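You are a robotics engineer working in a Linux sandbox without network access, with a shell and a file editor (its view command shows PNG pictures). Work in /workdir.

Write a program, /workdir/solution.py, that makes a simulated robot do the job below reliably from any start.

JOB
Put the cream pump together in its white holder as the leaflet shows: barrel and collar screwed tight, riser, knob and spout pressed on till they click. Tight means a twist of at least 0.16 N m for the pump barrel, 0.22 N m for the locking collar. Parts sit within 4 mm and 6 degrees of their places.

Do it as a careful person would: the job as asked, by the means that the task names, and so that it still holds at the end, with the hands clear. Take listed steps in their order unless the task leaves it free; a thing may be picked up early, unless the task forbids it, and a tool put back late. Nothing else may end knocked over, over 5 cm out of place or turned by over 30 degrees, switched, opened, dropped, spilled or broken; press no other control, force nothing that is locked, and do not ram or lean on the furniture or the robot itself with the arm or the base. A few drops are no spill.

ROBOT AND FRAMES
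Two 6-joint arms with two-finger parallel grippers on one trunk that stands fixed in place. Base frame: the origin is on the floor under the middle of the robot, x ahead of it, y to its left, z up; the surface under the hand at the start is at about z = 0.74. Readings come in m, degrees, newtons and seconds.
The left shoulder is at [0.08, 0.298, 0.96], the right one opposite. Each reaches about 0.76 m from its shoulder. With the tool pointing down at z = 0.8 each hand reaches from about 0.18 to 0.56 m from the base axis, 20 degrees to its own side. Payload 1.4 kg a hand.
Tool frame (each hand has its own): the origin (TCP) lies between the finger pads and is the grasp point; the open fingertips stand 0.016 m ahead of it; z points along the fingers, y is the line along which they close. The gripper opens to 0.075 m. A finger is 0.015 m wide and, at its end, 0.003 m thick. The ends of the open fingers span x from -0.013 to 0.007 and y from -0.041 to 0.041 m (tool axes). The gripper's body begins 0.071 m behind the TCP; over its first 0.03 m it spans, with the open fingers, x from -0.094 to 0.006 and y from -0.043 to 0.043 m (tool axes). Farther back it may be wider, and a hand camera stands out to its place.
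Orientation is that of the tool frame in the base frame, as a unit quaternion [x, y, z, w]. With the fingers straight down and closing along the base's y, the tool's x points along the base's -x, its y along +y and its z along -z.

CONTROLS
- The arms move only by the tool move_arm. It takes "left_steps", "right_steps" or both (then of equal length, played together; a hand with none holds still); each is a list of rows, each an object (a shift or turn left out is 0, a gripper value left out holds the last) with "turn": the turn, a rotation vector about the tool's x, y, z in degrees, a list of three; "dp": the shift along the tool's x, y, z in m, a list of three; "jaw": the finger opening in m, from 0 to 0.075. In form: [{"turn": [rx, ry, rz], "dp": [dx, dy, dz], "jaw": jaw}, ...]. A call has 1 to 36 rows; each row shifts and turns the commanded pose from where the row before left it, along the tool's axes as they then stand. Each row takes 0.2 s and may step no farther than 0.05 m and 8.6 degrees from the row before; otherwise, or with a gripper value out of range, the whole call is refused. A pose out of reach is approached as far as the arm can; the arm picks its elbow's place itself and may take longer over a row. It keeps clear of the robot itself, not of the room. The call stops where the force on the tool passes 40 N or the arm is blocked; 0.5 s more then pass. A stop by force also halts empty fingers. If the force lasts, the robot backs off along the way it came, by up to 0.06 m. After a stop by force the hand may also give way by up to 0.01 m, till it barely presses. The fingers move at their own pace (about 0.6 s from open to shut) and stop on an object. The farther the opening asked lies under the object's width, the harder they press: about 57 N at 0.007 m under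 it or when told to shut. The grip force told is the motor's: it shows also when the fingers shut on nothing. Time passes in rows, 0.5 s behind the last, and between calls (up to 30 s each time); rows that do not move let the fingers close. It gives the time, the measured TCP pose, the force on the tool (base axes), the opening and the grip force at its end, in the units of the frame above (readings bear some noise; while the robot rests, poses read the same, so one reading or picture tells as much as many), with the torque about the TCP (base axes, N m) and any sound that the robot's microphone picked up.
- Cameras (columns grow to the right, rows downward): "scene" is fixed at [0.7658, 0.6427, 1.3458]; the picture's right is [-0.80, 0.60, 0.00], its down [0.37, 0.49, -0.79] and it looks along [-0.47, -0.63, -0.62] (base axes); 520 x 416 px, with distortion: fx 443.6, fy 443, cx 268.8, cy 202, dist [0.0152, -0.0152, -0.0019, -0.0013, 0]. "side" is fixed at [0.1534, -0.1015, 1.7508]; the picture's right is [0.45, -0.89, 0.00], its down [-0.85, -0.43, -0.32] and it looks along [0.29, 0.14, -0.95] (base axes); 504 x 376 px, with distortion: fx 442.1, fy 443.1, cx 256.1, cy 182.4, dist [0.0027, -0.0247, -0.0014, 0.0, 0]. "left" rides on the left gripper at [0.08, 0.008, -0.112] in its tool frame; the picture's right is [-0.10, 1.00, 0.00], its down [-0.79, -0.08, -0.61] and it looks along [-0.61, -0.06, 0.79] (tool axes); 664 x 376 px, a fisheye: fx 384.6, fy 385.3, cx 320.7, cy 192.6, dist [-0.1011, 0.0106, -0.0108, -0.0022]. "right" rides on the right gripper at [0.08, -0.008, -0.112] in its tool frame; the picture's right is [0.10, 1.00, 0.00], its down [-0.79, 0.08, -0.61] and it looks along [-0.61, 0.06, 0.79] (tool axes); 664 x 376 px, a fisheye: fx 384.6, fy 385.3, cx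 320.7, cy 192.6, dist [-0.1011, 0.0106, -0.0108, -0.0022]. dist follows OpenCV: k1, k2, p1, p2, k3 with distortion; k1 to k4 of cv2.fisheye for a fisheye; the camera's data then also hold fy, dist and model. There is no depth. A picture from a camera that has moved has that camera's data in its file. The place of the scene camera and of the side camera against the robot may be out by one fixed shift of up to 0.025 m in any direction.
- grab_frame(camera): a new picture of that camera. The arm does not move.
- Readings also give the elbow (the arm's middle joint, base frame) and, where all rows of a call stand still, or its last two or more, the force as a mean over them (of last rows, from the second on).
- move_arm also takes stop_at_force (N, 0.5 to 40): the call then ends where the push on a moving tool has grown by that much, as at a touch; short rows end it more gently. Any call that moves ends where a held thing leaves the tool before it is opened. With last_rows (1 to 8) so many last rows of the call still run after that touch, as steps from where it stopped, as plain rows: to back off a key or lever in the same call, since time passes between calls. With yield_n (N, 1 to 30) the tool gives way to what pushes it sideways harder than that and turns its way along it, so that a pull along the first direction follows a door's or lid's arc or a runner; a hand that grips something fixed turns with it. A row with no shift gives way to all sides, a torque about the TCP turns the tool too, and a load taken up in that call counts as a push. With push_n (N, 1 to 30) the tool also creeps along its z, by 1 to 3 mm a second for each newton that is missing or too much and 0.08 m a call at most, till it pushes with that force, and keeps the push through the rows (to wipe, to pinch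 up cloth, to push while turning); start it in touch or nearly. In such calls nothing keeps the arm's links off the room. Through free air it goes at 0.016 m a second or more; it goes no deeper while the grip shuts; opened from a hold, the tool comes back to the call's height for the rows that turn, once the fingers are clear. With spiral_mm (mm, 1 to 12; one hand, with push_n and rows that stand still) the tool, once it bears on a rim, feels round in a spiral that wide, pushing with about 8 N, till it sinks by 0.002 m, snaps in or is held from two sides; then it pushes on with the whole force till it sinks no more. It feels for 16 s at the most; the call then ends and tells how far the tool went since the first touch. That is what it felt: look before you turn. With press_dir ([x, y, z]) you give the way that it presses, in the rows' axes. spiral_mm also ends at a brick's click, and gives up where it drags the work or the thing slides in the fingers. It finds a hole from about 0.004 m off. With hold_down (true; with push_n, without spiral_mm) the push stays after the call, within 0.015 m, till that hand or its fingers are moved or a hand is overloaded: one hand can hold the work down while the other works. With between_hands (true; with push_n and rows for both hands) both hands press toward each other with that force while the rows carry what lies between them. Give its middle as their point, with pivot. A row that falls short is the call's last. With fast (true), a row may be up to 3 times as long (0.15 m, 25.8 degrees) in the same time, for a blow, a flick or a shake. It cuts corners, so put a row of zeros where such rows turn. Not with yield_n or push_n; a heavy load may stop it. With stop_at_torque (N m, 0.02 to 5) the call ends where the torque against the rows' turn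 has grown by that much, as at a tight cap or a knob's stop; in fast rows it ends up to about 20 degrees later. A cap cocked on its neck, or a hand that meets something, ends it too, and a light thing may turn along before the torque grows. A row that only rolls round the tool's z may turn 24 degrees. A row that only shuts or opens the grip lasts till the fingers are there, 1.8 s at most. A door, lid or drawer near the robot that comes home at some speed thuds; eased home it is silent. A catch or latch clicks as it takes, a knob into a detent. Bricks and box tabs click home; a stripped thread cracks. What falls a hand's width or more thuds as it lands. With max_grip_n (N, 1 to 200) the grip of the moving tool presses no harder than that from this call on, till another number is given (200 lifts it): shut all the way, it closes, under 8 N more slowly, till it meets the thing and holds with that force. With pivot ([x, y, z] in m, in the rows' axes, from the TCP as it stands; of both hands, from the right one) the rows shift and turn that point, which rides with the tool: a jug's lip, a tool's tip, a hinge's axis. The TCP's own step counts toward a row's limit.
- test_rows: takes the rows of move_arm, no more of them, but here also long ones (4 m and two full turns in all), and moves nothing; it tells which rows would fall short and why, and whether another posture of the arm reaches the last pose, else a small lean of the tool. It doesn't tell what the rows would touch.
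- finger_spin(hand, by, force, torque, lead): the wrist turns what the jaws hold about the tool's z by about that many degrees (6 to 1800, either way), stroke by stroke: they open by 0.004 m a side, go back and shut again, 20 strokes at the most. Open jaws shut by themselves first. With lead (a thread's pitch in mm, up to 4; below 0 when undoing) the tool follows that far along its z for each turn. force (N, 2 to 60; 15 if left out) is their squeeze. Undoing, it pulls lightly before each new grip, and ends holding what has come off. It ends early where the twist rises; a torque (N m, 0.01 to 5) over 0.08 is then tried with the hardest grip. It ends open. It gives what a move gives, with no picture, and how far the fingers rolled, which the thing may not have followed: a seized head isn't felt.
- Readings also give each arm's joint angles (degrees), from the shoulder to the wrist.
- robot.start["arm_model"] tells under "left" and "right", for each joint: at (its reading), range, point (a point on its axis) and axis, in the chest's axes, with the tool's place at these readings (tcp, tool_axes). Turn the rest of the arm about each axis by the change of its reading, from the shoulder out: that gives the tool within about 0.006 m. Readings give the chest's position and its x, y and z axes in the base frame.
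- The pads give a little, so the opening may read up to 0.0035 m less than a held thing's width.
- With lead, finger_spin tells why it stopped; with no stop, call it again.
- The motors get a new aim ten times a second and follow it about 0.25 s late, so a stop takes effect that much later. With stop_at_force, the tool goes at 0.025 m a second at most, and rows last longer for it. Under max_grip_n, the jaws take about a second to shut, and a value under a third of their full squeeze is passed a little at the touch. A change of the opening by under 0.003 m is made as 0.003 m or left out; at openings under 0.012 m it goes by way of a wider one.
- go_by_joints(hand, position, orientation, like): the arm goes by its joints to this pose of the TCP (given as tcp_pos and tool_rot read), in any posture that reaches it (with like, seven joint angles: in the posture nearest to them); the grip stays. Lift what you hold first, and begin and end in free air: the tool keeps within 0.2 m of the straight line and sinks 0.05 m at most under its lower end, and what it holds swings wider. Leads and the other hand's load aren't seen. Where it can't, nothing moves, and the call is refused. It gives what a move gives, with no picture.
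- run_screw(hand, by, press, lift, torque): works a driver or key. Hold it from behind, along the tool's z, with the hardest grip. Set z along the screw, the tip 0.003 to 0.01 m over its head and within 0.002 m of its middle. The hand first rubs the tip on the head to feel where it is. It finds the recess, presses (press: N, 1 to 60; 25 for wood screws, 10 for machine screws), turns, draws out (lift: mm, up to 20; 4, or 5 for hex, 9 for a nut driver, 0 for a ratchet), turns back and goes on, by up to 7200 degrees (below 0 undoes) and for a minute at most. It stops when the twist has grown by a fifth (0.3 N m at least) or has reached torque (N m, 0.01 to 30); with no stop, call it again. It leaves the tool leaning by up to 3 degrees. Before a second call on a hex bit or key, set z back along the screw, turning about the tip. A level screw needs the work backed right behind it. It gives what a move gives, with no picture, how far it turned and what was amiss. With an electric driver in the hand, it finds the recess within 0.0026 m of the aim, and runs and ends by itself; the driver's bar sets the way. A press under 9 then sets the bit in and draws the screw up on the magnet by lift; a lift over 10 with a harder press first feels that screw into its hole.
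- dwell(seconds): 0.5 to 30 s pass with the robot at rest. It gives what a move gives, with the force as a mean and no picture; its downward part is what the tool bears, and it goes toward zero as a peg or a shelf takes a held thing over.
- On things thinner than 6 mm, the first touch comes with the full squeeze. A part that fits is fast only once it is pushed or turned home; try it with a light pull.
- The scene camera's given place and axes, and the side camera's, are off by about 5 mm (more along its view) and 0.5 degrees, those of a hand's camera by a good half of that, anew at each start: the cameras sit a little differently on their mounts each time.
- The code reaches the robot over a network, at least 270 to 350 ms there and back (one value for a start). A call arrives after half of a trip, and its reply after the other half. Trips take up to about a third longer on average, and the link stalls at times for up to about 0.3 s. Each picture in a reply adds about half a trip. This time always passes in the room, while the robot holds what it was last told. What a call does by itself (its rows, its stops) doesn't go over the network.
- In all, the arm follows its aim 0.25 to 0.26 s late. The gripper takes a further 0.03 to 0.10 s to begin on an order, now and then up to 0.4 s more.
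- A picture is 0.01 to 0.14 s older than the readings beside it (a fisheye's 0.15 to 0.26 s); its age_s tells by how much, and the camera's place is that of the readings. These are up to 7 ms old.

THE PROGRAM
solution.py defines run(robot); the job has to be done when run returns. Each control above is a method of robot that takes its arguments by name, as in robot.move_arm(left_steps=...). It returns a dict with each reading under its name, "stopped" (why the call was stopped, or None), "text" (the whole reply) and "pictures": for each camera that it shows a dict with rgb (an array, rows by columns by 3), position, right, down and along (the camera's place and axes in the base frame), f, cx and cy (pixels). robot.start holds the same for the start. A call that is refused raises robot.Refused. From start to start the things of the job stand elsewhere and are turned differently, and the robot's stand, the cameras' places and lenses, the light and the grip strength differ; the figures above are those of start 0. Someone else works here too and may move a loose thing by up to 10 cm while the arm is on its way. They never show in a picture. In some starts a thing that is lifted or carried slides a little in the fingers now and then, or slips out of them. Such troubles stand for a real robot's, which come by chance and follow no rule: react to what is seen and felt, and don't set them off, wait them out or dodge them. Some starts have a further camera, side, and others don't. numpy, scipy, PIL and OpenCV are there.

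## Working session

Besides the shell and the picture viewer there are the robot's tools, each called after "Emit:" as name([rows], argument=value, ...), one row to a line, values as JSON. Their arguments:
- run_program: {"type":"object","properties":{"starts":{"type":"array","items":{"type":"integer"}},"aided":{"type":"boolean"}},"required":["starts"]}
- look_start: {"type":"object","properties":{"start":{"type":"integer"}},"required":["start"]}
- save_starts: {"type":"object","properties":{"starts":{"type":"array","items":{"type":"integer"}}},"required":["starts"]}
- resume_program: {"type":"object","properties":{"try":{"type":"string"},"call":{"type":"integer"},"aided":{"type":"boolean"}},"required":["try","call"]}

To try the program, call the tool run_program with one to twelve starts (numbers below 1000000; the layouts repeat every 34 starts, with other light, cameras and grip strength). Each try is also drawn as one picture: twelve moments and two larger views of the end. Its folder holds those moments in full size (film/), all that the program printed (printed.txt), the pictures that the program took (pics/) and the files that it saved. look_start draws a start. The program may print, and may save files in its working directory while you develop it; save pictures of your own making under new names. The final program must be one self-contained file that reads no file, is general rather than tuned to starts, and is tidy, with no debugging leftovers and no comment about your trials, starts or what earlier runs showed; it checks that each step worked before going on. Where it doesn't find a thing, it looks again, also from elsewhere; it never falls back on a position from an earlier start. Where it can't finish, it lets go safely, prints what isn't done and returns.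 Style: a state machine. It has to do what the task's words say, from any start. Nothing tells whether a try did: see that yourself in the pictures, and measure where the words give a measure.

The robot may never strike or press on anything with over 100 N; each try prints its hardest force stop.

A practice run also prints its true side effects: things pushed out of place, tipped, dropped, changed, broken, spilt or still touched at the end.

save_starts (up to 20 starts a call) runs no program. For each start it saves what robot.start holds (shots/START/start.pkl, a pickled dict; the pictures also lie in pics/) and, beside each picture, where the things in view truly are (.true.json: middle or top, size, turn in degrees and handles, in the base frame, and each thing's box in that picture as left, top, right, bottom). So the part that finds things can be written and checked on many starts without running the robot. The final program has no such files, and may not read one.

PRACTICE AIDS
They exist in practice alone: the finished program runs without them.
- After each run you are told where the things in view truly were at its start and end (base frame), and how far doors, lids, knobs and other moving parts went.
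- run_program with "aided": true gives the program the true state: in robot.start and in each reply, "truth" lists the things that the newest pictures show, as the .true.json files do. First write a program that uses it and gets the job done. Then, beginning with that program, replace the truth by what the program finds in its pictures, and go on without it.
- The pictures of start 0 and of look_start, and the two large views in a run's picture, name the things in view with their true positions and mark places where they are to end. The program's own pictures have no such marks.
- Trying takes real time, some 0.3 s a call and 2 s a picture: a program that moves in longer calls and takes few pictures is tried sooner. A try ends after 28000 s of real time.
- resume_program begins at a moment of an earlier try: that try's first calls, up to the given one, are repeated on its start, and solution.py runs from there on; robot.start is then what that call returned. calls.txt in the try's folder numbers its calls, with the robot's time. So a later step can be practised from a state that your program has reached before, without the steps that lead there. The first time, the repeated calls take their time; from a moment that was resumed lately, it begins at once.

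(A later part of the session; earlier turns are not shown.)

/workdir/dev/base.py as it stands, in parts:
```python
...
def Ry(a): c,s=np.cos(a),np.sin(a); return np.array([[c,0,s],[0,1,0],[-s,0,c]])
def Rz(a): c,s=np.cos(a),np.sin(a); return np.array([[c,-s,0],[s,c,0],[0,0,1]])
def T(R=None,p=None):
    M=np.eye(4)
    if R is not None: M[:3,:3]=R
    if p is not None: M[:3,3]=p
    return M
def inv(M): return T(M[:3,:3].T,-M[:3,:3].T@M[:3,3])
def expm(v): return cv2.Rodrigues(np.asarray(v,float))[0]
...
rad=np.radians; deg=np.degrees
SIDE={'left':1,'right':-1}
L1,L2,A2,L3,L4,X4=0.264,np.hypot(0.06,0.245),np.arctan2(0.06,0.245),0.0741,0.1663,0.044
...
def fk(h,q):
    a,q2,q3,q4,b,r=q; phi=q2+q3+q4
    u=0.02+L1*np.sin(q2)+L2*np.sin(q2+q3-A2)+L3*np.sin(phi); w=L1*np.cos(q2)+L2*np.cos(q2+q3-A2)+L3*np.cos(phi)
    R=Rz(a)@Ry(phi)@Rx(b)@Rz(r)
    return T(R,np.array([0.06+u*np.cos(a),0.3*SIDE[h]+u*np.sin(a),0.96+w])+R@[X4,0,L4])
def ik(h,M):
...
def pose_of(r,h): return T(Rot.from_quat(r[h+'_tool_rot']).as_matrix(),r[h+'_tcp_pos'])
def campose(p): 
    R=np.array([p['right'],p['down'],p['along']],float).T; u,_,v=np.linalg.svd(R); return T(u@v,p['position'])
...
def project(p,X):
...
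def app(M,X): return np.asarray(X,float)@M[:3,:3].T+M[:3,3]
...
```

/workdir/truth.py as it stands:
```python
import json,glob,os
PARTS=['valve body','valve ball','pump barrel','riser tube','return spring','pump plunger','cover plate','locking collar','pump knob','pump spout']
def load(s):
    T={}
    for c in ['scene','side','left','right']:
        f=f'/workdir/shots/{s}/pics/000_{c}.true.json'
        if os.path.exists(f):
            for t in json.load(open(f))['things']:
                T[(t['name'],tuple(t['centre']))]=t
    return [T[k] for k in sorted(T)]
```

Emit:
run_program(starts=[0,17], aided=true)

```text
start 0: the program ran to its end; ended at 364 s after 224 calls; force stops 0; side effects: none; picture: runs/004_start0/film.png
truly, at the start (base frame, m): valve body middle [0.329, 0.316, 0.767], turned -8.0 degrees; valve ball middle [0.53, 0.302, 0.755], turned 159.0 degrees; valve ball middle [0.406, 0.387, 0.747], turned 130.0 degrees; return spring middle [0.296, 0.065, 0.767], turned -22.0 degrees; pump plunger middle [0.62, 0.127, 0.777], turned 12.0 degrees; cover plate middle [0.347, -0.291, 0.754], turned 133.0 degrees; pump barrel middle [0.465, 0.327, 0.798], turned -75.0 degrees; riser tube middle [0.452, -0.24, 0.808], turned -81.0 degrees; locking collar middle [0.6, 0.008, 0.75], turned -3.0 degrees; pump knob middle [0.596, -0.149, 0.752], turned 122.0 degrees; pump spout middle [0.465, -0.313, 0.779], turned -81.0 degrees; drying board middle [0.448, 0.245, 0.752], turned -90.0 degrees; drying board middle [0.403, -0.248, 0.76], turned -81.0 degrees; red plug middle [0.384, 0.558, 0.747], turned -90.0 degrees; green plug middle [0.3, 0.558, 0.747], turned -90.0 degrees; yellow price ticket middle [0.45, -0.729, 0.77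], turned -90.0 degrees
truly, at the end (base frame, m): valve body middle [0.329, 0.316, 0.767], turned -8.0 degrees; valve ball middle [0.53, 0.302, 0.755], turned 159.0 degrees; valve ball middle [0.406, 0.387, 0.747], turned 130.0 degrees; return spring middle [0.296, 0.065, 0.767], turned -22.0 degrees; pump plunger middle [0.62, 0.127, 0.777], turned 12.0 degrees; cover plate middle [0.347, -0.291, 0.754], turned 133.0 degrees; pump barrel middle [0.465, 0.327, 0.798], turned -75.0 degrees; riser tube middle [0.452, -0.24, 0.808], turned -81.0 degrees; locking collar middle [0.6, 0.008, 0.75], turned -3.0 degrees; pump knob middle [0.596, -0.149, 0.752], turned 122.0 degrees; pump spout middle [0.465, -0.313, 0.779], turned -81.0 degrees; green plug middle [0.3, 0.558, 0.747], turned -90.0 degrees; red plug middle [0.384, 0.558, 0.747], turned -90.0 degrees; blue plug middle [0.342, 0.628, 0.747], turned -90.0 degrees; yellow plug middle [0.426, 0.628, 0.747], turned -90.0 degrees; drying board middle [0.448, 0.245, 0.752], turned -90.0 degrees
.3  0.5 -0.4] [3.0, -0.3, 0.6]
right [ -9.   9. 105.  60. -22.  97.] [-1.8 -1.7  1. ] [ 0.1 -1.  -0.1] [4.0, -0.7, 0.2]
right [ -31.   19.   97.   72.  -26. -105.] [-0.6  0.4 -0.7] [ 0.  -0.2  0.4] [0.9, -0.8, 0.4]
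right [-10.  23.  80.  79. -13. -72.] [-2.   0.6  0.5] [-0.  -0.8 -0.7] [-0.1, 0.7, -1.6]
right [ 27.  18.  90.  73.  22. -73.] [-0.5  1.1  1.9] [-0.5  0.1  0.4] [0.4, 0.2, -0.5]
right [ 6. 26. 88. 69. -6. 95.] [-2.1  0.9 -2.3] [-0.2 -0.6 -0.6] [-3.1, 0.7, 0.4]
right [  8.   2. 110.  60.   2.   3.] [0.6 3.2 0.4] [-0.5  0.2  0.8] [2.2, 0.0, 0.4]
right [ -3.  15.  96.  70. -14.  31.] [-2.8 -2.3  0.8] [ 0.6 -0.7 -0.5] [-2.4, 0.5, -1.5]
right [ 34.   0. 114.  62.  15.  81.] [ 0.  -0.1 -3.3] [-0.1  0.9 -0.3] [3.0, 2.6, 0.6]
right [14. 13. 96. 73. 10. 21.] [-1.4 -0.8 -0.2] [ 0.2 -0.6  0.8] [-3.0, -1.9, -1.2]
right [ 19.  15.  92.  70.  15. -81.] [-4.1  1.6  1.1] [-0.5 -0.6  0.4] [-4.0, -1.6, -0.6]
right [ 13.   8.  97.  72.   1. -35.] [ 0.8 -2.   0.4] [ 0.5  0.1 -1.1] [4.2, 1.2, 0.3]
right [-14. -10. 127.  54. -19. -15.] [1.3 0.7 0.6] [0.3 0.4 0.2] [2.6, -0.8, 0.0]
right [ 1. 14. 98. 67. -9. 92.] [-1.   1.4 -2.6] [-0.6  0.6 -0.3] [-4.6, 0.0, -1.3]
right [ 28.  22.  85.  81.  25. -67.] [-1.7  2.1 -1.2] [-0.3 -0.1  0.6] [-4.2, -1.8, -2.0]
right [ -6.   6. 108.  58. -15. 108.] [-1.3  2.2 -0.7] [ 0.4 -0.6 -0.5] [4.5, -1.0, -0.2]
right [ 23.  35.  77.  81.  17. -42.] [-1.7  0.3  0.4] [-0.2 -0.3  0.8] [-5.7, -2.9, -1.0]
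right [48. 49. 52. 78. 19.  7.] [-1.3  0.1 -1. ] [-0.  -0.3  0.4] [-4.6, -6.1, -1.4]
right [41. 28. 94. 46. 10. 72.] [ 1.  -0.2 -3.7] [-0.9 -0.   0.3] [-0.4, -0.3, 0.3]
right [49. 46. 66. 67. 17. 36.] [ 1.4 -0.5 -0.5] [-0.  -0.3  0. ] [-1.7, -2.0, 0.8]
right [ 46.  16. 104.  43.   8. -36.] [-1.2 -0.1 -1.3] [ 0.1 -0.7 -0.4] [-2.1, -1.9, 1.1]
right [46. 32. 66. 74. 12. -5.] [ 0.9 -1.3 -7.2] [-0.1  0.1  0.2] [-2.4, -3.2, -1.1]
right [ 24.  42.  70.  65. -21. -71.] [-0.6 -1.3  0.7] [-0.1 -0.2 -0.3] [-6.0, -1.6, -0.4]
right [ 26.  41.  58.  79. -18. 100.] [-0.3 -5.8 -0.3] [-0.1  0.3  0.1] [0.7, -0.2, 1.2]
right [ 20.  29.  90.  54. -30. -50.] [-1.  -2.2 -0.3] [ 0.  -0.  -0.4] [-0.4, 0.0, 0.0]
right [ 38.  36.  79.  60.  -3. -40.] [-0.8 -2.5  1.1] [-0.1  0.4  0.1] [-4.0, -3.4, 0.2]
right [ 29.  40.  75.  57. -16.  32.] [-0.8  2.  -1. ] [-0.5 -0.   0.2] [-5.1, -3.3, -0.5]
right [ 32.  37.  63.  71. -15. 112.] [ 1.2 -1.5 -3.3] [-0.2  0.2  0.2] [-3.8, -2.9, -0.5]
right [ 29.  43.  66.  66. -14.  70.] [ 0.4 -1.3 -1.1] [-0.5 -0.4 -0.2] [0.3, 0.4, 0.7]

start 17: the program ran to its end; ended at 359 s after 228 calls; force stops 0; side effects: none; picture: runs/004_start17/film.png
truly, at the start (base frame, m): valve body middle [0.603, 0.257, 0.76], turned 129.0 degrees; valve ball middle [0.299, 0.068, 0.747], turned -159.0 degrees; valve ball middle [0.632, 0.009, 0.747], turned -29.0 degrees; return spring middle [0.337, 0.413, 0.767], turned -3.0 degrees; pump plunger middle [0.552, -0.097, 0.777], turned -85.0 degrees; cover plate middle [0.496, -0.412, 0.751], turned -15.0 degrees; pump barrel middle [0.353, -0.077, 0.76], turned -170.0 degrees; riser tube middle [0.448, -0.25, 0.808], turned -90.0 degrees; locking collar middle [0.576, -0.211, 0.75], turned -81.0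 degrees; pump knob middle [0.257, -0.258, 0.752], turned -120.0 degrees; pump spout middle [0.449, -0.325, 0.779], turned -90.0 degrees; drying board middle [0.398, 0.245, 0.752], turned -90.0 degrees; yellow price ticket middle [0.4, -0.729, 0.77], turned -90.0 degrees; drying board middle [0.398, -0.25, 0.76], turned -90.0 degrees; green price ticket middle [0.4, -0.792, 0.77], turned -90.0 degrees; lane divider middle [0.498, -0.729, 0.769], turned -90.0 degrees
truly, at the end (base frame, m): valve body middle [0.603, 0.257, 0.76], turned 129.0 degrees; valve ball middle [0.299, 0.068, 0.747], turned -159.0 degrees; valve ball middle [0.632, 0.009, 0.747], turned -29.0 degrees; return spring middle [0.337, 0.413, 0.767], turned -3.0 degrees; pump plunger middle [0.552, -0.097, 0.777], turned -85.0 degrees; cover plate middle [0.496, -0.412, 0.751], turned -15.0 degrees; pump barrel middle [0.353, -0.077, 0.76], turned -170.0 degrees; riser tube middle [0.448, -0.25, 0.808], turned -90.0 degrees; locking collar middle [0.576, -0.211, 0.75], turned -81.0 degrees; pump knob middle [0.257, -0.258, 0.752], turned -120.0 degrees; pump spout middle [0.449, -0.325, 0.779], turned -90.0 degrees; red plug middle [0.334, 0.558, 0.747], turned -90.0 degrees; green plug middle [0.25, 0.558, 0.747], turned -90.0 degrees; blue plug middle [0.292, 0.628, 0.747], turned -90.0 degrees; yellow plug middle [0.376, 0.628, 0.747], turned -90.0 degrees; drying board middle [0.398, 0.245, 0.752], turned -90.0 degrees
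[ 0.1  0.5 -0.7] [-0.6, -0.8, -1.4]
right [-10.   8. 106.  60. -22.  97.] [-1.9 -1.1 -1. ] [ 0.2 -0.6  0.1] [3.5, -0.8, 1.5]
right [ -32.   18.   98.   72.  -26. -106.] [-1.   0.5  0.7] [ 0.4 -0.   0.5] [-3.4, 3.3, -0.9]
right [-10.  22.  81.  79. -13. -73.] [-1.5 -0.1  0.4] [ 0.2 -0.7 -0.8] [-1.3, 0.6, -0.5]
right [ 27.  16.  92.  73.  22. -73.] [-0.1  2.1 -1.1] [-0.7 -0.1 -0.1] [0.9, -0.3, -1.2]
right [ 6. 25. 90. 68. -6. 95.] [-1.5  2.4 -1.2] [-0.2 -0.3 -0.2] [-2.1, -0.2, 1.4]
right [  8.   1. 111.  60.   2.   2.] [0.5 0.8 0.7] [-0.4  0.3  0.8] [2.8, 0.0, -0.7]
right [ -4.  14.  97.  70. -14.  31.] [-0.4 -0.1 -0.6] [ 0.3 -1.  -0.7] [-3.8, 1.3, -0.4]
right [ 34.  -1. 115.  62.  15.  81.] [ 0.9 -1.6 -0.4] [ 0.3  1.1 -0.2] [3.2, 2.3, 0.7]
right [14. 11. 97. 73. 10. 21.] [-2.3  2.  -0.9] [ 0.1 -0.7  0.8] [-4.7, -1.1, -2.0]
right [ 19.  14.  93.  70.  15. -81.] [-0.9  1.9  0.8] [-0.1 -0.4 -0. ] [3.0, 1.0, 0.7]
right [ 13.   7.  99.  72.   1. -35.] [-0.  -2.2 -0.1] [ 0.2  0.3 -0.4] [3.7, 1.0, 1.0]
right [11. 35. 75. 82.  2. 21.] [ 1.3  0.3 -0.4] [-0.1  0.  -0.1] [-4.5, -0.7, -1.4]
right [-15. -10. 128.  55. -19. -16.] [-0.8 -1.4 -0.7] [0.5 0.2 0.7] [2.8, -0.7, 1.8]
right [  1.  13. 100.  67.  -9.  92.] [ 2.2 -2.1 -0.1] [-0.4  0.5 -1. ] [-3.2, -1.4, -0.4]
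right [ 28.  20.  87.  80.  25. -67.] [-0.   0.9 -0.8] [-0.2 -0.   0.6] [-2.7, -2.8, -1.4]
right [ -7.   5. 110.  58. -15. 108.] [-0.8  0.7  2.1] [ 0.3 -0.7 -0.5] [4.0, -0.4, 0.9]
right [36. 25. 90. 59. -8. 22.] [-1.4 -0.4  0.1] [ 0.1 -0.1 -0. ] [-2.4, -0.8, 0.9]
right [51. 43. 62. 75. 19. 10.] [-0.7 -1.5 -1.5] [ 0.2  0.2 -0.3] [-3.3, -5.4, -1.5]
right [ 44.  24. 100.  44.  10.  74.] [ 0.2  0.9 -1.3] [-0.2  0.   0.2] [-3.9, -2.4, -0.9]
right [52. 41. 73. 65. 17. 39.] [ 1.7 -3.8  0.4] [0.5 0.1 0.1] [0.2, 2.5, 1.3]
right [ 50.  12. 109.  42.   9. -33.] [-1.7 -1.3 -1. ] [ 0.2 -0.2 -0.3] [-0.7, 0.4, 1.2]
right [49. 27. 74. 72. 12. -2.] [ 4.7 -2.2 -0.6] [ 0.  -0.1  0.2] [-0.7, 0.6, 1.4]
right [ 25.  36.  81.  60. -21. -70.] [-3.6 -2.9 -0.4] [ 0.2 -0.3 -0.7] [-1.2, 0.3, 2.6]
right [ 28.  34.  70.  74. -18. 101.] [-3.4 -4.3 -1.4] [-0.1 -0.1  0.3] [-0.1, 0.2, 1.2]
right [ 22.  24.  99.  50. -30. -48.] [-2.9 -0.8 -0.3] [ 0.4 -0.2 -0.3] [-2.3, -0.9, 1.1]
right [ 41.  31.  87.  57.  -3. -38.] [ 3.7  2.2 -2.5] [-0.1  0.5 -0.1] [-0.9, -0.4, 1.4]
right [ 31.  35.  85.  53. -16.  34.] [ 2.3  0.8 -0.6] [-0.3  0.2  0.2] [-1.6, -0.4, 1.1]
right [ 30.  37.  77.  61. -13.  72.] [ 0.8 -1.8 -0.4] [ 0.1 -0.1  0.2] [-0.8, 0.3, 1.8]
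```

```bash
cd /workdir; ls runs/004_start0; cat > dev/util.py <<'E'
import sys; sys.path.insert(0,'/workdir/dev'); sys.path.insert(0,'/workdir')
import numpy as np, cv2, pickle
np.set_printoptions(precision=4,suppress=True,linewidth=160)
def grid(ims,nc,out,s=1,labels=None):
    L=[]
    for i,im in enumerate(ims):
        im=np.ascontiguousarray(im if im.ndim==3 else np.dstack([im]*3))
        if s!=1: im=cv2.resize(im,None,fx=s,fy=s,interpolation=cv2.INTER_CUBIC if s>1 else cv2.INTER_AREA)
        else: im=im.copy()
        cv2.putText(im,str(labels[i] if labels is not None else i),(3,15),0,0.5,(255,0,0),1,cv2.LINE_AA); L.append(im)
    H=max(i.shape[0] for i in L); W=max(i.shape[1] for i in L)
    L=[np.pad(i,((0,H-i.shape[0]),(0,W-i.shape[1]),(0,0))) for i in L]
    while len(L)%nc: L.append(np.zeros_like(L[0]))
    cv2.imwrite(out,np.vstack([np.hstack(L[i:i+nc]) for i in range(0,len(L),nc)])[:,:,::-1])
E
python3 - <<'E'
from dev.util import *
L=pickle.load(open('runs/004_start0/log.pkl','rb'))
idx=[0,3,6,20,23,26,31,36,52]
grid([L[i]['pic']['rgb'] for i in idx],3,'tmp/a.png',1,idx)
print(L[0]['truth'][0] if isinstance(L[0]['truth'],list) else L[0]['truth'].keys())
E
```

```text
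calls.txt
film
film.png
log.pkl
pics
printed.txt
solution.py
{'name': 'valve body', 'centre': [0.329, 0.316, 0.767], 'size': [0.11, 0.052, 0.041], 'yaw': -8.0, 'tilt': 6, 'foot_top_z': [0.74, 0.793]}
```

View /workdir/tmp/a.png

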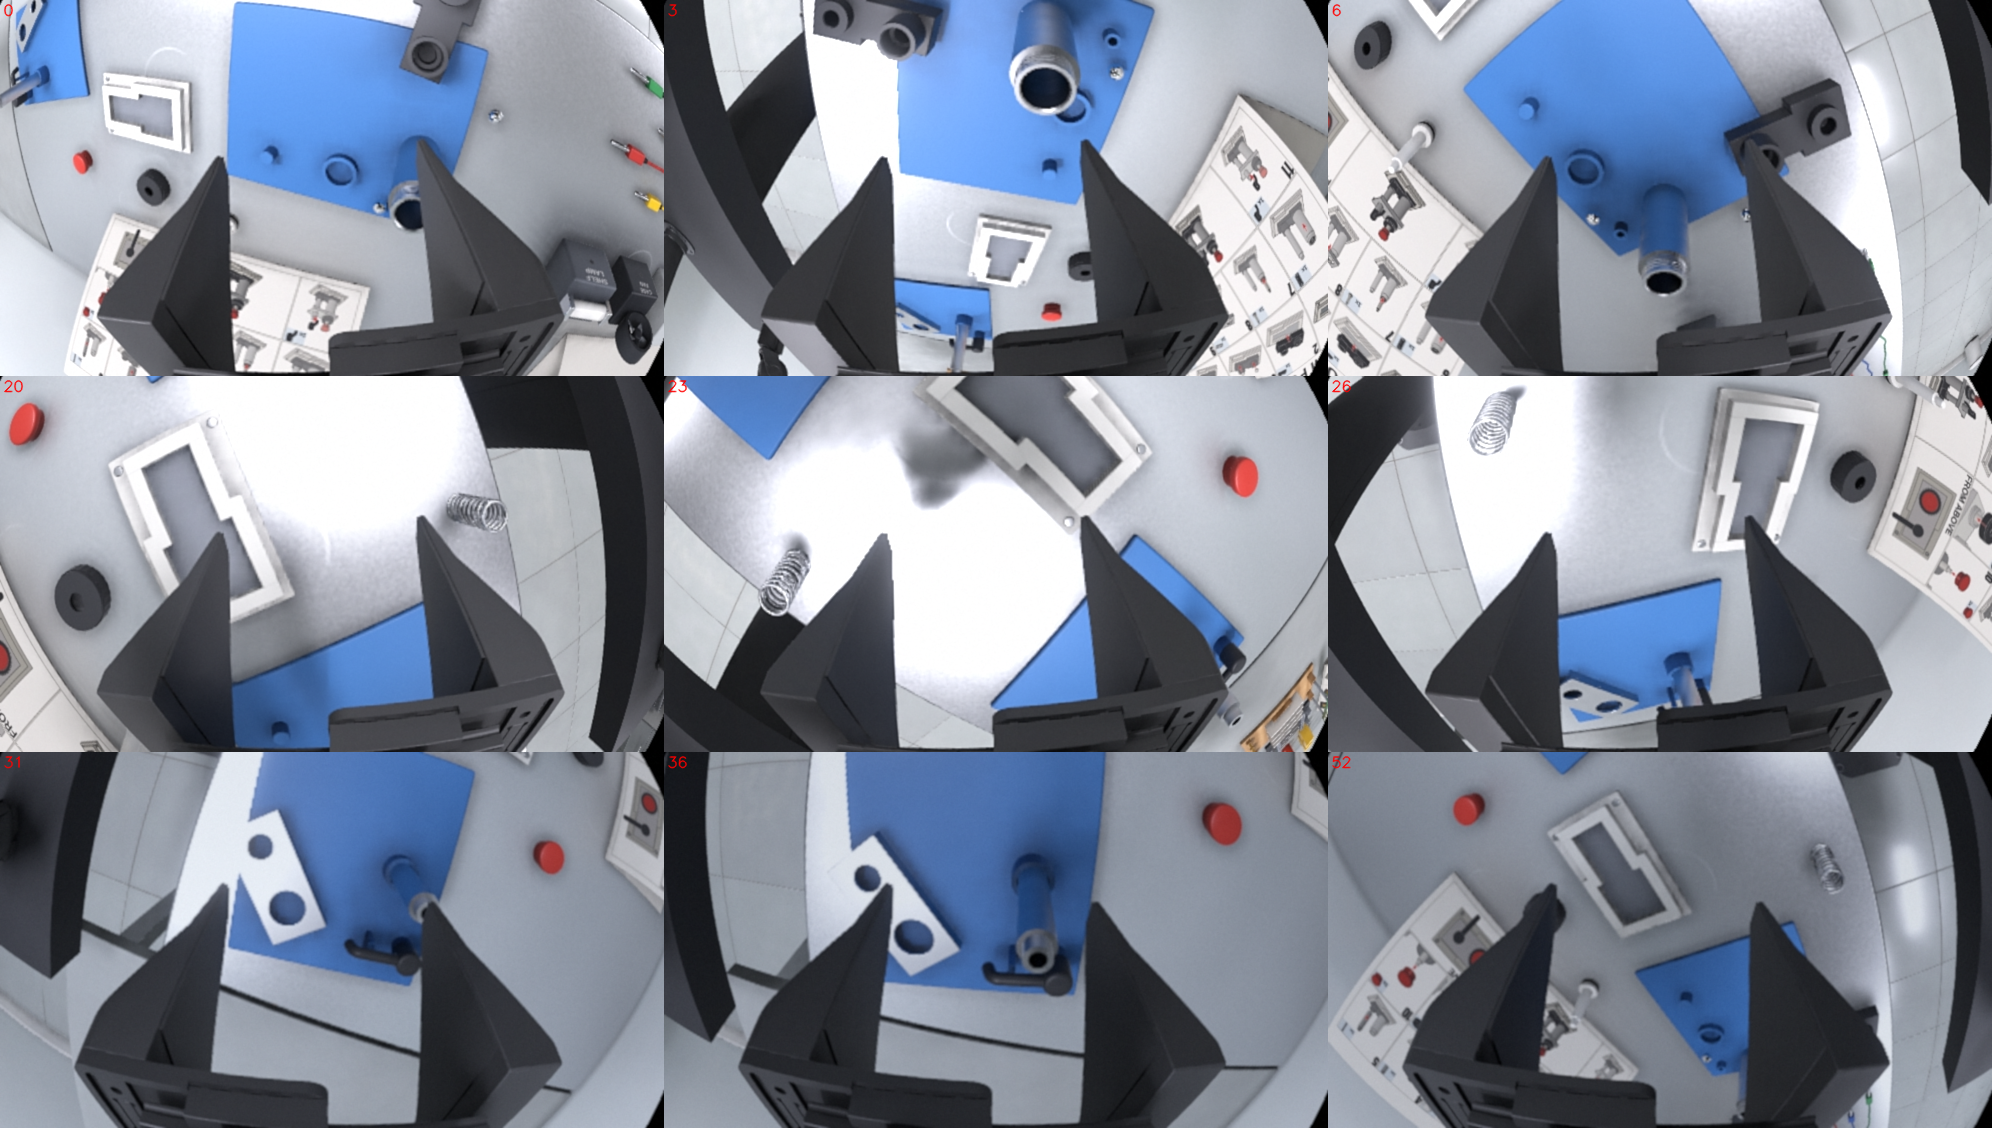

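```bash
cd /workdir; cat > dev/cal1.py <<'E'
from util import *
from base import *
from truth import load
from scipy.optimize import least_squares
from scipy.ndimage import map_coordinates
def rect(l,w,z,step=0.006):
    C=np.array([[-l/2,-w/2,z],[l/2,-w/2,z],[l/2,w/2,z],[-l/2,w/2,z]]); P=[];D=[]
    for a,b in zip(C,np.roll(C,-1,0)):
        n=int(np.linalg.norm(b-a)/step); t=(np.arange(n)+.5)/n
        P.append(a+t[:,None]*(b-a)); D.append(np.tile((b-a)/np.linalg.norm(b-a),(n,1)))
    return np.vstack(P),np.vstack(D)
def blue(rgb):
    f=rgb.astype(np.float32); return (f[...,2]-f[...,0])/(f[...,2]+f[...,0]+20)
def board_pts(B,cam):
    P,D=rect(0.24,0.2,0.008); P=app(B,P); D=D@B[:3,:3].T; N=np.cross(D,[0,0,1.])
    facing=((cam-P)*N).sum(1)>0; P[facing,2]-=0.008
    return P,D,N
def boards(s):
    return [T(Rz(rad(t['yaw'])),[t['centre'][0],t['centre'][1],0.74]) for t in load(s) if t['name']=='drying board']
def match(pic,F,C,P,D,N,rng):
    Ci=inv(C); X=app(Ci,P); u=project(pic,X); t=project(pic,app(Ci,P+1e-3*D))-u; n=np.c_[t[:,1],-t[:,0]]; n/=np.linalg.norm(n,axis=1)[:,None]
    o=project(pic,app(Ci,P+1e-3*N))-u; n*=np.sign((n*o).sum(1))[:,None]
    s=np.arange(-rng-2,rng+2.1,0.5); S=u[:,None]+s[None,:,None]*n[:,None]
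    V=map_coordinates(F,[S[...,1],S[...,0]],order=1,cval=np.nan); G=np.nan_to_num(V[:,:-4]-V[:,4:]); s=s[2:-2]
    k=G[:,1:-1].argmax(1)+1; i=np.arange(len(k)); g=G[i,k]; dd=0.5*(G[i,k-1]-G[i,k+1])/(G[i,k-1]-2*g+G[i,k+1]-1e-9)
    good=(g>8)&(X[:,2]>0.02)&(u[:,0]>25)&(u[:,0]<620)&(u[:,1]>3)&(u[:,1]<372)
    return good,u+n*(s[k]+0.5*np.clip(dd,-1,1))[:,None],n
def handmask(L,h):
    ims=np.array([cv2.cvtColor(e['pic']['rgb'],cv2.COLOR_RGB2GRAY) for e in L if e['cam']==h])
    return cv2.dilate((np.percentile(ims,80,axis=0)<135).astype(np.uint8),np.ones((9,9)))>0
def fitcam(e,Bs,mask,C0=None):
    pic=e['pic']; C0=campose(pic) if C0 is None else C0; f=pic['rgb'].astype(np.float32); F=cv2.GaussianBlur(f[...,2]-f[...,0],(0,0),0.7); F[mask]=np.nan
    x=np.zeros(6); mk=lambda x:T(expm(x[:3])@C0[:3,:3],C0[:3,3]+x[3:])
    for rng in (30,20,10,5,3,2):
        C=mk(x); P,D,N=[np.vstack(a) for a in zip(*[board_pts(B,C[:3,3]) for B in Bs])]
        g,u,n=match(pic,F,C,P,D,N,rng); P,u,n=P[g],u[g],n[g]
        res=lambda x:np.r_[((project(pic,app(inv(mk(x)),P))-u)*n).sum(1),x[:3]/0.1,x[3:]/(0.003 if rng>10 else 0.03)]
        r=least_squares(res,x,loss='cauchy',f_scale=rng/5); x=r.x
    cov=np.linalg.inv(r.jac.T@r.jac)
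    return mk(x),x,g.sum(),np.median(abs(r.fun[:-6])),np.sqrt(np.diag(cov))
if __name__=='__main__':
  for s in (0,17):
    L=pickle.load(open(f'/workdir/runs/004_start{s}/log.pkl','rb')); Bs=boards(s); M={h:handmask(L,h) for h in SIDE}; ims=[]; out=[]
    for i,e in enumerate(L):
        h=e['cam']; C,x,n,m,sd=fitcam(e,Bs,M[h]); Tr=pose_of(e['r'],h); rel=inv(Tr)@campose(e['pic']); Tt=C@inv(rel)
        out.append((C,n,m,sd))
        if s==0 and i%2==0: print(i,h[0],deg(e['tag']).round(0).astype(int),'tcp',((Tt[:3,3]-Tr[:3,3])*1000).round(0),'rot',deg(x[:3]).round(1),n,round(m,2),(sd[3:].max()*1000).round(1))
        im=e['pic']['rgb'].copy()
        for CC,col in((campose(e['pic']),(255,0,0)),(C,(0,255,0))):
            for B in Bs:
                for u in project(e['pic'],app(inv(CC),board_pts(B,CC[:3,3])[0])): cv2.circle(im,tuple(np.clip(u,-99,999).round().astype(int)),1,col,-1)
        ims.append(im)
    pickle.dump(out,open(f'/workdir/tmp/cal{s}.pkl','wb'))
    if s==0: idx=[0,6,20,26,36,52]; grid([ims[i] for i in idx],3,'/workdir/tmp/a.png',1,idx)
E
cd dev; python3 cal1.py
```

```text
0 l [ 6 21 85 76 16 -7] tcp [-2. -9.  3.] rot [1.3 2.6 0.1] 166 0.27 2.0
2 l [-11  18 101  54  -6  90] tcp [ 1.  1. -3.] rot [ 0.8  3.7 -0.7] 92 0.18 3.3
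4 l [ -2  22  91  66   7 -95] tcp [-2.  1. -2.] rot [ 0.2  3.4 -0.5] 71 0.09 4.8
6 l [ -8  16  99  61   3 -71] tcp [-2.  2. -3.] rot [ 0.9  3.2 -0.7] 91 0.07 2.2
8 l [ -9  14  89  69   2 -80] tcp [-2.  2. -4.] rot [ 1.   3.3 -0.7] 93 0.06 3.0
10 l [ -5   2 118  44   2  75] tcp [ -3. -10.  -6.] rot [1.8 2.5 0.2] 87 0.18 3.2
12 l [-17  15  92  69 -15 104] tcp [ 3.  2. -3.] rot [ 1.1  3.8 -0.5] 125 0.13 4.1
14 l [-12   9 106  56  -8   8] tcp [-5. -3. -3.] rot [2.3 2.4 0.5] 155 0.3 1.5
16 l [-23  16  96  64 -12 -13] tcp [-4.  2. -5.] rot [2.9 1.6 0.6] 135 0.27 1.5
18 l [-36   1 114  45   7 -54] tcp [ -4.  13. -21.] rot [ 2.4 -0.2 -1. ] 187 0.31 1.4
20 l [ -25   48   67   71   24 -100] tcp [ -4.   9. -11.] rot [ 1.1  1.3 -1.4] 28 0.15 31.5
22 l [-38  43  59  74   3  44] tcp [-9. 45. 89.] rot [ 9.8  2.7 -0.5] 90 0.18 5.6
24 l [-22  29  82  65  19  39] tcp [  4.   2. -16.] rot [ 0.8  1.3 -1.3] 132 0.21 3.8
26 l [-48  22 100  41  -7  33] tcp [-39.  54.  60.] rot [8.5 0.9 1.4] 104 0.22 5.1
28 l [-29  14  97  53  12 -22] tcp [ -7.  10. -15.] rot [ 2.  -0.2 -0.5] 207 0.3 1.6
30 r [-12  23  87  72 -19 -79] tcp [9. 7. 1.] rot [-0.   2.6  2.5] 150 0.3 2.1
32 r [ -9   9 105  60 -22  97] tcp [-4. -0. -6.] rot [0.2 1.3 2.4] 87 0.07 4.6
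34 r [-10  23  80  79 -13 -72] tcp [10.  7.  0.] rot [0.1 2.9 2.6] 141 0.21 2.3
36 r [ 6 26 88 69 -6 95] tcp [-3. -6. -3.] rot [0.5 2.  2.8] 69 0.15 7.5
38 r [ -3  15  96  70 -14  31] tcp [ 2.  2. -4.] rot [-0.6  1.5  2.5] 86 0.07 3.6
40 r [14 13 96 73 10 21] tcp [ 4. -5. -1.] rot [-0.5  2.8  2.5] 93 0.08 2.4
42 r [ 13   8  97  72   1 -35] tcp [ 3.  7. -3.] rot [-1.6  2.4  2.3] 105 0.15 3.3
44 r [ 1 14 98 67 -9 92] tcp [-4. -4. -3.] rot [0.3 1.7 2.5] 66 0.1 4.8
46 r [ -6   6 108  58 -15 108] tcp [-4. -1. -6.] rot [0.2 1.9 2.5] 78 0.1 5.1
48 r [48 49 52 78 19  7] tcp [  9. -11.   2.] rot [-3.6  2.8  2.8] 84 0.11 4.3
50 r [49 46 66 67 17 36] tcp [  6.  -9. -12.] rot [-3.  -0.4  2.8] 103 0.55 2.3
52 r [46 32 66 74 12 -5] tcp [  7.  -9. -14.] rot [-2.   0.5  3.6] 70 0.1 6.1
54 r [ 26  41  58  79 -18 100] tcp [  4.   3. -13.] rot [-3.4  1.9  1.8] 55 0.13 5.7
56 r [ 38  36  79  60  -3 -40] tcp [  20. -103.   64.] rot [-0.3  2.1  2.6] 90 0.25 6.1
58 r [ 32  37  63  71 -15 112] tcp [  1. -11. -19.] rot [-1.6  0.9  2.5] 56 0.11 9.8
```

View /workdir/tmp/a.png

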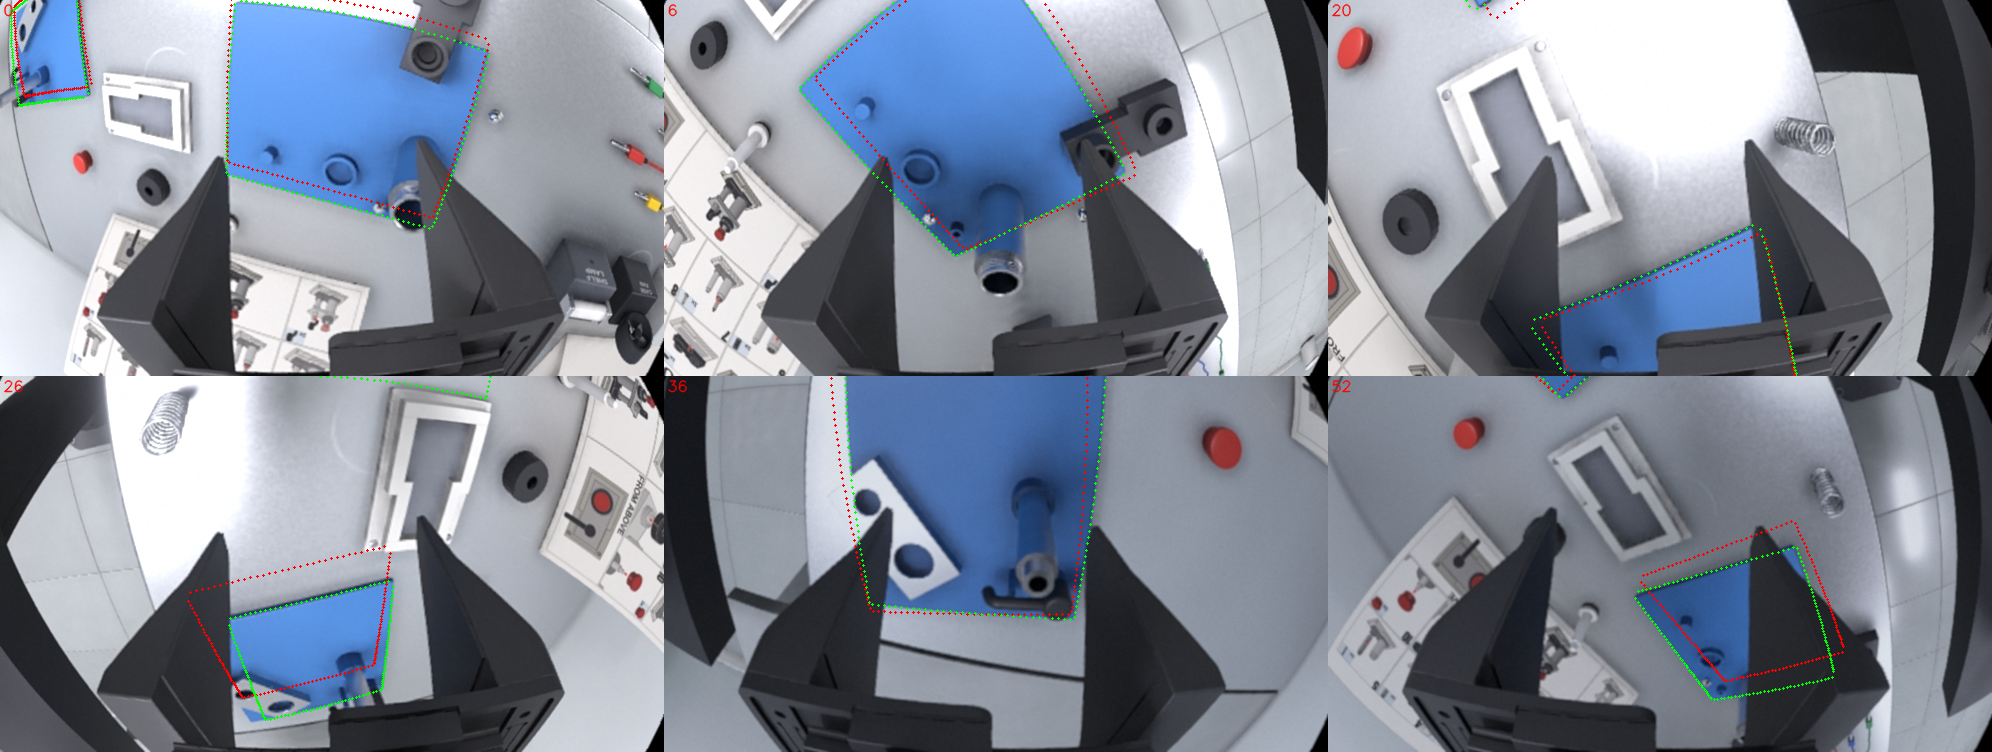

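```bash
cd /workdir/dev; cat > cal2.py <<'E'
from cal1 import *
def feats(h,q):
    a,q2,q3,q4,b,r=q; phi=q2+q3+q4
    M=fk(h,q); com=app(M,[-0.04,0,-0.11]); rad_=np.array([np.cos(a),np.sin(a),0])
    uc=(com-[0.06,0.3*SIDE[h],0])@rad_-0.02; ue=L1*np.sin(q2); uw=ue+L2*np.sin(q2+q3-A2)
    t4=1.0*(uc-uw); t3=1.0*(uc-ue)+1.0*(uw-ue)*0.6; t2=uc+1.0*(ue+0.6*(uw-ue))+1.4*ue/2
    ax5=Rz(a)@Ry(phi)@[1,0,0]; W=app(M,[-X4,0,-L4]); t5=np.cross(com-W,[0,0,-1])@ax5
    return np.array([t2,t3,t4,t5])
NP=16
def model(h,q,rel,x):
    t=feats(h,q); dq=x[:6].copy(); dq[1:5]+=x[6:10]*(t-[0.7,0.38,0,0])
    return fk(h,q+dq)@rel@T(expm(x[10:13]),x[13:16])
for s in (0,17):
    L=pickle.load(open(f'/workdir/runs/004_start{s}/log.pkl','rb')); Bs0=boards(s); M={h:handmask(L,h) for h in SIDE}
    rel={h:np.median([inv(pose_of(e['r'],h))@campose(e['pic']) for e in L if e['cam']==h],axis=0) for h in SIDE}
    for h in SIDE: u,_,v=np.linalg.svd(rel[h][:3,:3]); rel[h][:3,:3]=u@v
    for e in L:
        e['q']=ik(e['cam'],campose(e['pic'])@inv(rel[e['cam']])); f=e['pic']['rgb'].astype(np.float32); e['F']=cv2.GaussianBlur(f[...,2]-f[...,0],(0,0),0.7); e['F'][M[e['cam']]]=np.nan
    x=np.zeros(2*NP+6); sig=np.r_[np.tile(np.r_[[0.05]*6,[0.1,0.1,0.3,0.3],[0.01]*3,[0.004]*3],2),[0.0004,0.0004,0.005]*2]
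    getB=lambda x:[B@T(Rz(x[2*NP+3*i+2]),[*x[2*NP+3*i:2*NP+3*i+2],0]) for i,B in enumerate(Bs0)]
    cam=lambda e,x:model(e['cam'],e['q'],rel[e['cam']],x[:NP] if e['cam']=='left' else x[NP:2*NP])
    for rng in (30,15,8,5,4):
        Bs=getB(x); obs=[]
        for e in L:
            C=cam(e,x)
            for i,B in enumerate(Bs):
                P,D,N=board_pts(B,C[:3,3]); g,u,n=match(e['pic'],e['F'],C,P,D,N,rng); obs.append((e,i,app(inv(B),P[g]),u[g],n[g]))
        def res(x):
            Bs=getB(x); return np.concatenate([((project(e['pic'],app(inv(cam(e,x))@Bs[i],P))-u)*n).sum(1) for e,i,P,u,n in obs if len(P)]+[x/sig*2])
        r=least_squares(res,x,loss='soft_l1',f_scale=rng/8,x_scale=sig,max_nfev=8); x=r.x
    print(s,'median res',np.median(abs(r.fun)),np.percentile(abs(r.fun),90))
    for k in (0,NP): print(' off',deg(x[k:k+6]).round(2),'compl',deg(x[k+6:k+10]).round(2),'cam',deg(x[k+10:k+13]).round(2),(x[k+13:k+16]*1000).round(1))
    print(x[2*NP:])
    out=[]
    for i,e in enumerate(L):
        C,d,n,m,sd=fitcam(e,getB(x),M[e['cam']],cam(e,x)) if False else (None,)*5
    pickle.dump(dict(C=[cam(e,x) for e in L],B=getB(x),x=x,rel=rel),open(f'/workdir/tmp/cal{s}.pkl','wb'))
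    k=0;per={}
    for e,i,P,u,n in obs: per.setdefault(id(e),[]).extend(r.fun[k:k+len(P)]); k+=len(P)
    print(np.round([np.median(np.abs(v)) for v in per.values()],1))
E
time python3 cal2.py
```

```text
0 median res 0.7609499338537496 2.154777567661432
 off [ 1.01 -0.32  1.04  2.5  -0.35  0.49] compl [ 1.7  10.31  6.82 -0.64] cam [-0.21  0.15  0.41] [-0.8 -0.4 -0.8]
 off [ 0.32  1.04 -1.24  2.76 -0.1  -3.63] compl [-0.25  6.7   4.9  -2.49] cam [-0.27  0.13  0.11] [-2.4 -0.3  4.2]
[-0.0023 -0.0072  0.0231 -0.0098 -0.0147  0.0153]
[0.7 1.3 0.2 1.2 0.8 0.5 0.3 1.  1.4 0.3 1.3 0.6 0.4 0.7 0.5 1.2 1.9 0.9 1.2 0.9 0.7 1.  1.2 1.2 1.6 1.6 1.8 1.  0.5 1.9 0.8 1.  0.3 1.  0.8 0.3 0.5 0.3 0.3
 1.  0.7 0.3 0.5 1.1 0.6 0.3 0.3 0.7 0.3 0.8 0.4 0.9 0.4 1.1 0.9 2.2 1.5 1.4 0.3 0.4]
17 median res 0.7872977804650761 2.285570106571603
 off [ 1.13  0.19 -0.43 -0.14  0.69  3.54] compl [ 1.48  2.45 14.75  2.54] cam [-0.22  0.27  0.1 ] [ 1.7  0.8 -2.5]
 off [-0.07  1.05 -1.65 -0.43 -0.11  4.14] compl [ 1.2   6.16 14.55  2.52] cam [-0.87  0.02  0.17] [-2.5 -3.9 -6.4]
[-0.0033  0.0068  0.0106 -0.0085  0.0026  0.0076]
[0.6 0.8 0.2 0.5 1.6 0.8 0.9 0.6 0.8 0.5 1.4 0.8 0.8 0.4 0.5 0.6 1.5 0.2 1.2 0.6 1.  1.8 1.1 0.8 0.8 1.1 1.4 0.6 0.6 1.4 1.3 0.7 0.5 1.1 1.1 1.1 1.2 1.3 0.5
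 2.5 0.8 0.5 0.3 0.6 0.7 0.7 0.9 0.8 0.9 0.6 1.2 0.7 0.7 0.8 1.  0.6 1.4 1.4 0.5 0.6]
real	0m32.254s
user	0m37.256s
sys	0m0.258s
```

```bash
cd /workdir/dev; cat >> util.py <<'E'
from base import *
def rectify(pic,C,M,w,h,res):
    "view of the plane z=0 of frame M"
    xs=(np.arange(int(w/res))+.5)*res-w/2; ys=h/2-(np.arange(int(h/res))+.5)*res
    X,Y=np.meshgrid(xs,ys); u=project(pic,app(inv(C)@M,np.c_[X.ravel(),Y.ravel(),0*X.ravel()])).astype(np.float32)
    return cv2.remap(pic['rgb'],u[:,0].reshape(X.shape),u[:,1].reshape(X.shape),cv2.INTER_CUBIC)
def crop(pic,C,P,size,n=400,up=(0,0,1)):
    "pinhole view aimed at P, `size` metres wide there; returns image and virtual camera"
    d=np.asarray(P)-C[:3,3]; D=np.linalg.norm(d); z=d/D; x=np.cross(z,up); x/=np.linalg.norm(x); R=np.c_[x,np.cross(z,x),z]; f=n*D/size
    X,Y=np.meshgrid(np.arange(n)-n/2,np.arange(n)-n/2); u=project(pic,np.c_[X.ravel()/f,Y.ravel()/f,np.ones(n*n)]@R.T@C[:3,:3]).astype(np.float32)
    return cv2.remap(pic['rgb'],u[:,0].reshape(n,n),u[:,1].reshape(n,n),cv2.INTER_CUBIC),T(R,C[:3,3]),f
E
python3 - <<'E'
from util import *
L=pickle.load(open('/workdir/runs/004_start0/log.pkl','rb')); K=pickle.load(open('/workdir/tmp/cal0.pkl','rb'))
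H=np.array([0.45,0.0,0.755]); sc=[]
for i,(e,C) in enumerate(zip(L,K['C'])):
    X=app(inv(C),H); u=project(e['pic'],X)[0]
    if 100<u[0]<560 and 50<u[1]<150: sc.append((np.linalg.norm(X),i))
sc.sort(); print(sc[:12])
idx=[i for _,i in sc[:6]]
grid([crop(L[i]['pic'],K['C'][i],H,0.19,600)[0] for i in idx],3,'/workdir/tmp/a.png',1,idx)
E
```

```text
[(np.float64(0.2444184607158147), 23), (np.float64(0.25788064309145287), 20), (np.float64(0.27571555714193674), 56), (np.float64(0.278007741305814), 49), (np.float64(0.28157261888391827), 19), (np.float64(0.281913201126749), 59), (np.float64(0.2824885045421208), 53), (np.float64(0.28630430265111945), 27), (np.float64(0.2932007051273152), 25), (np.float64(0.3018273883177509), 55), (np.float64(0.3025287391851005), 26), (np.float64(0.30699803137137927), 48)]
```

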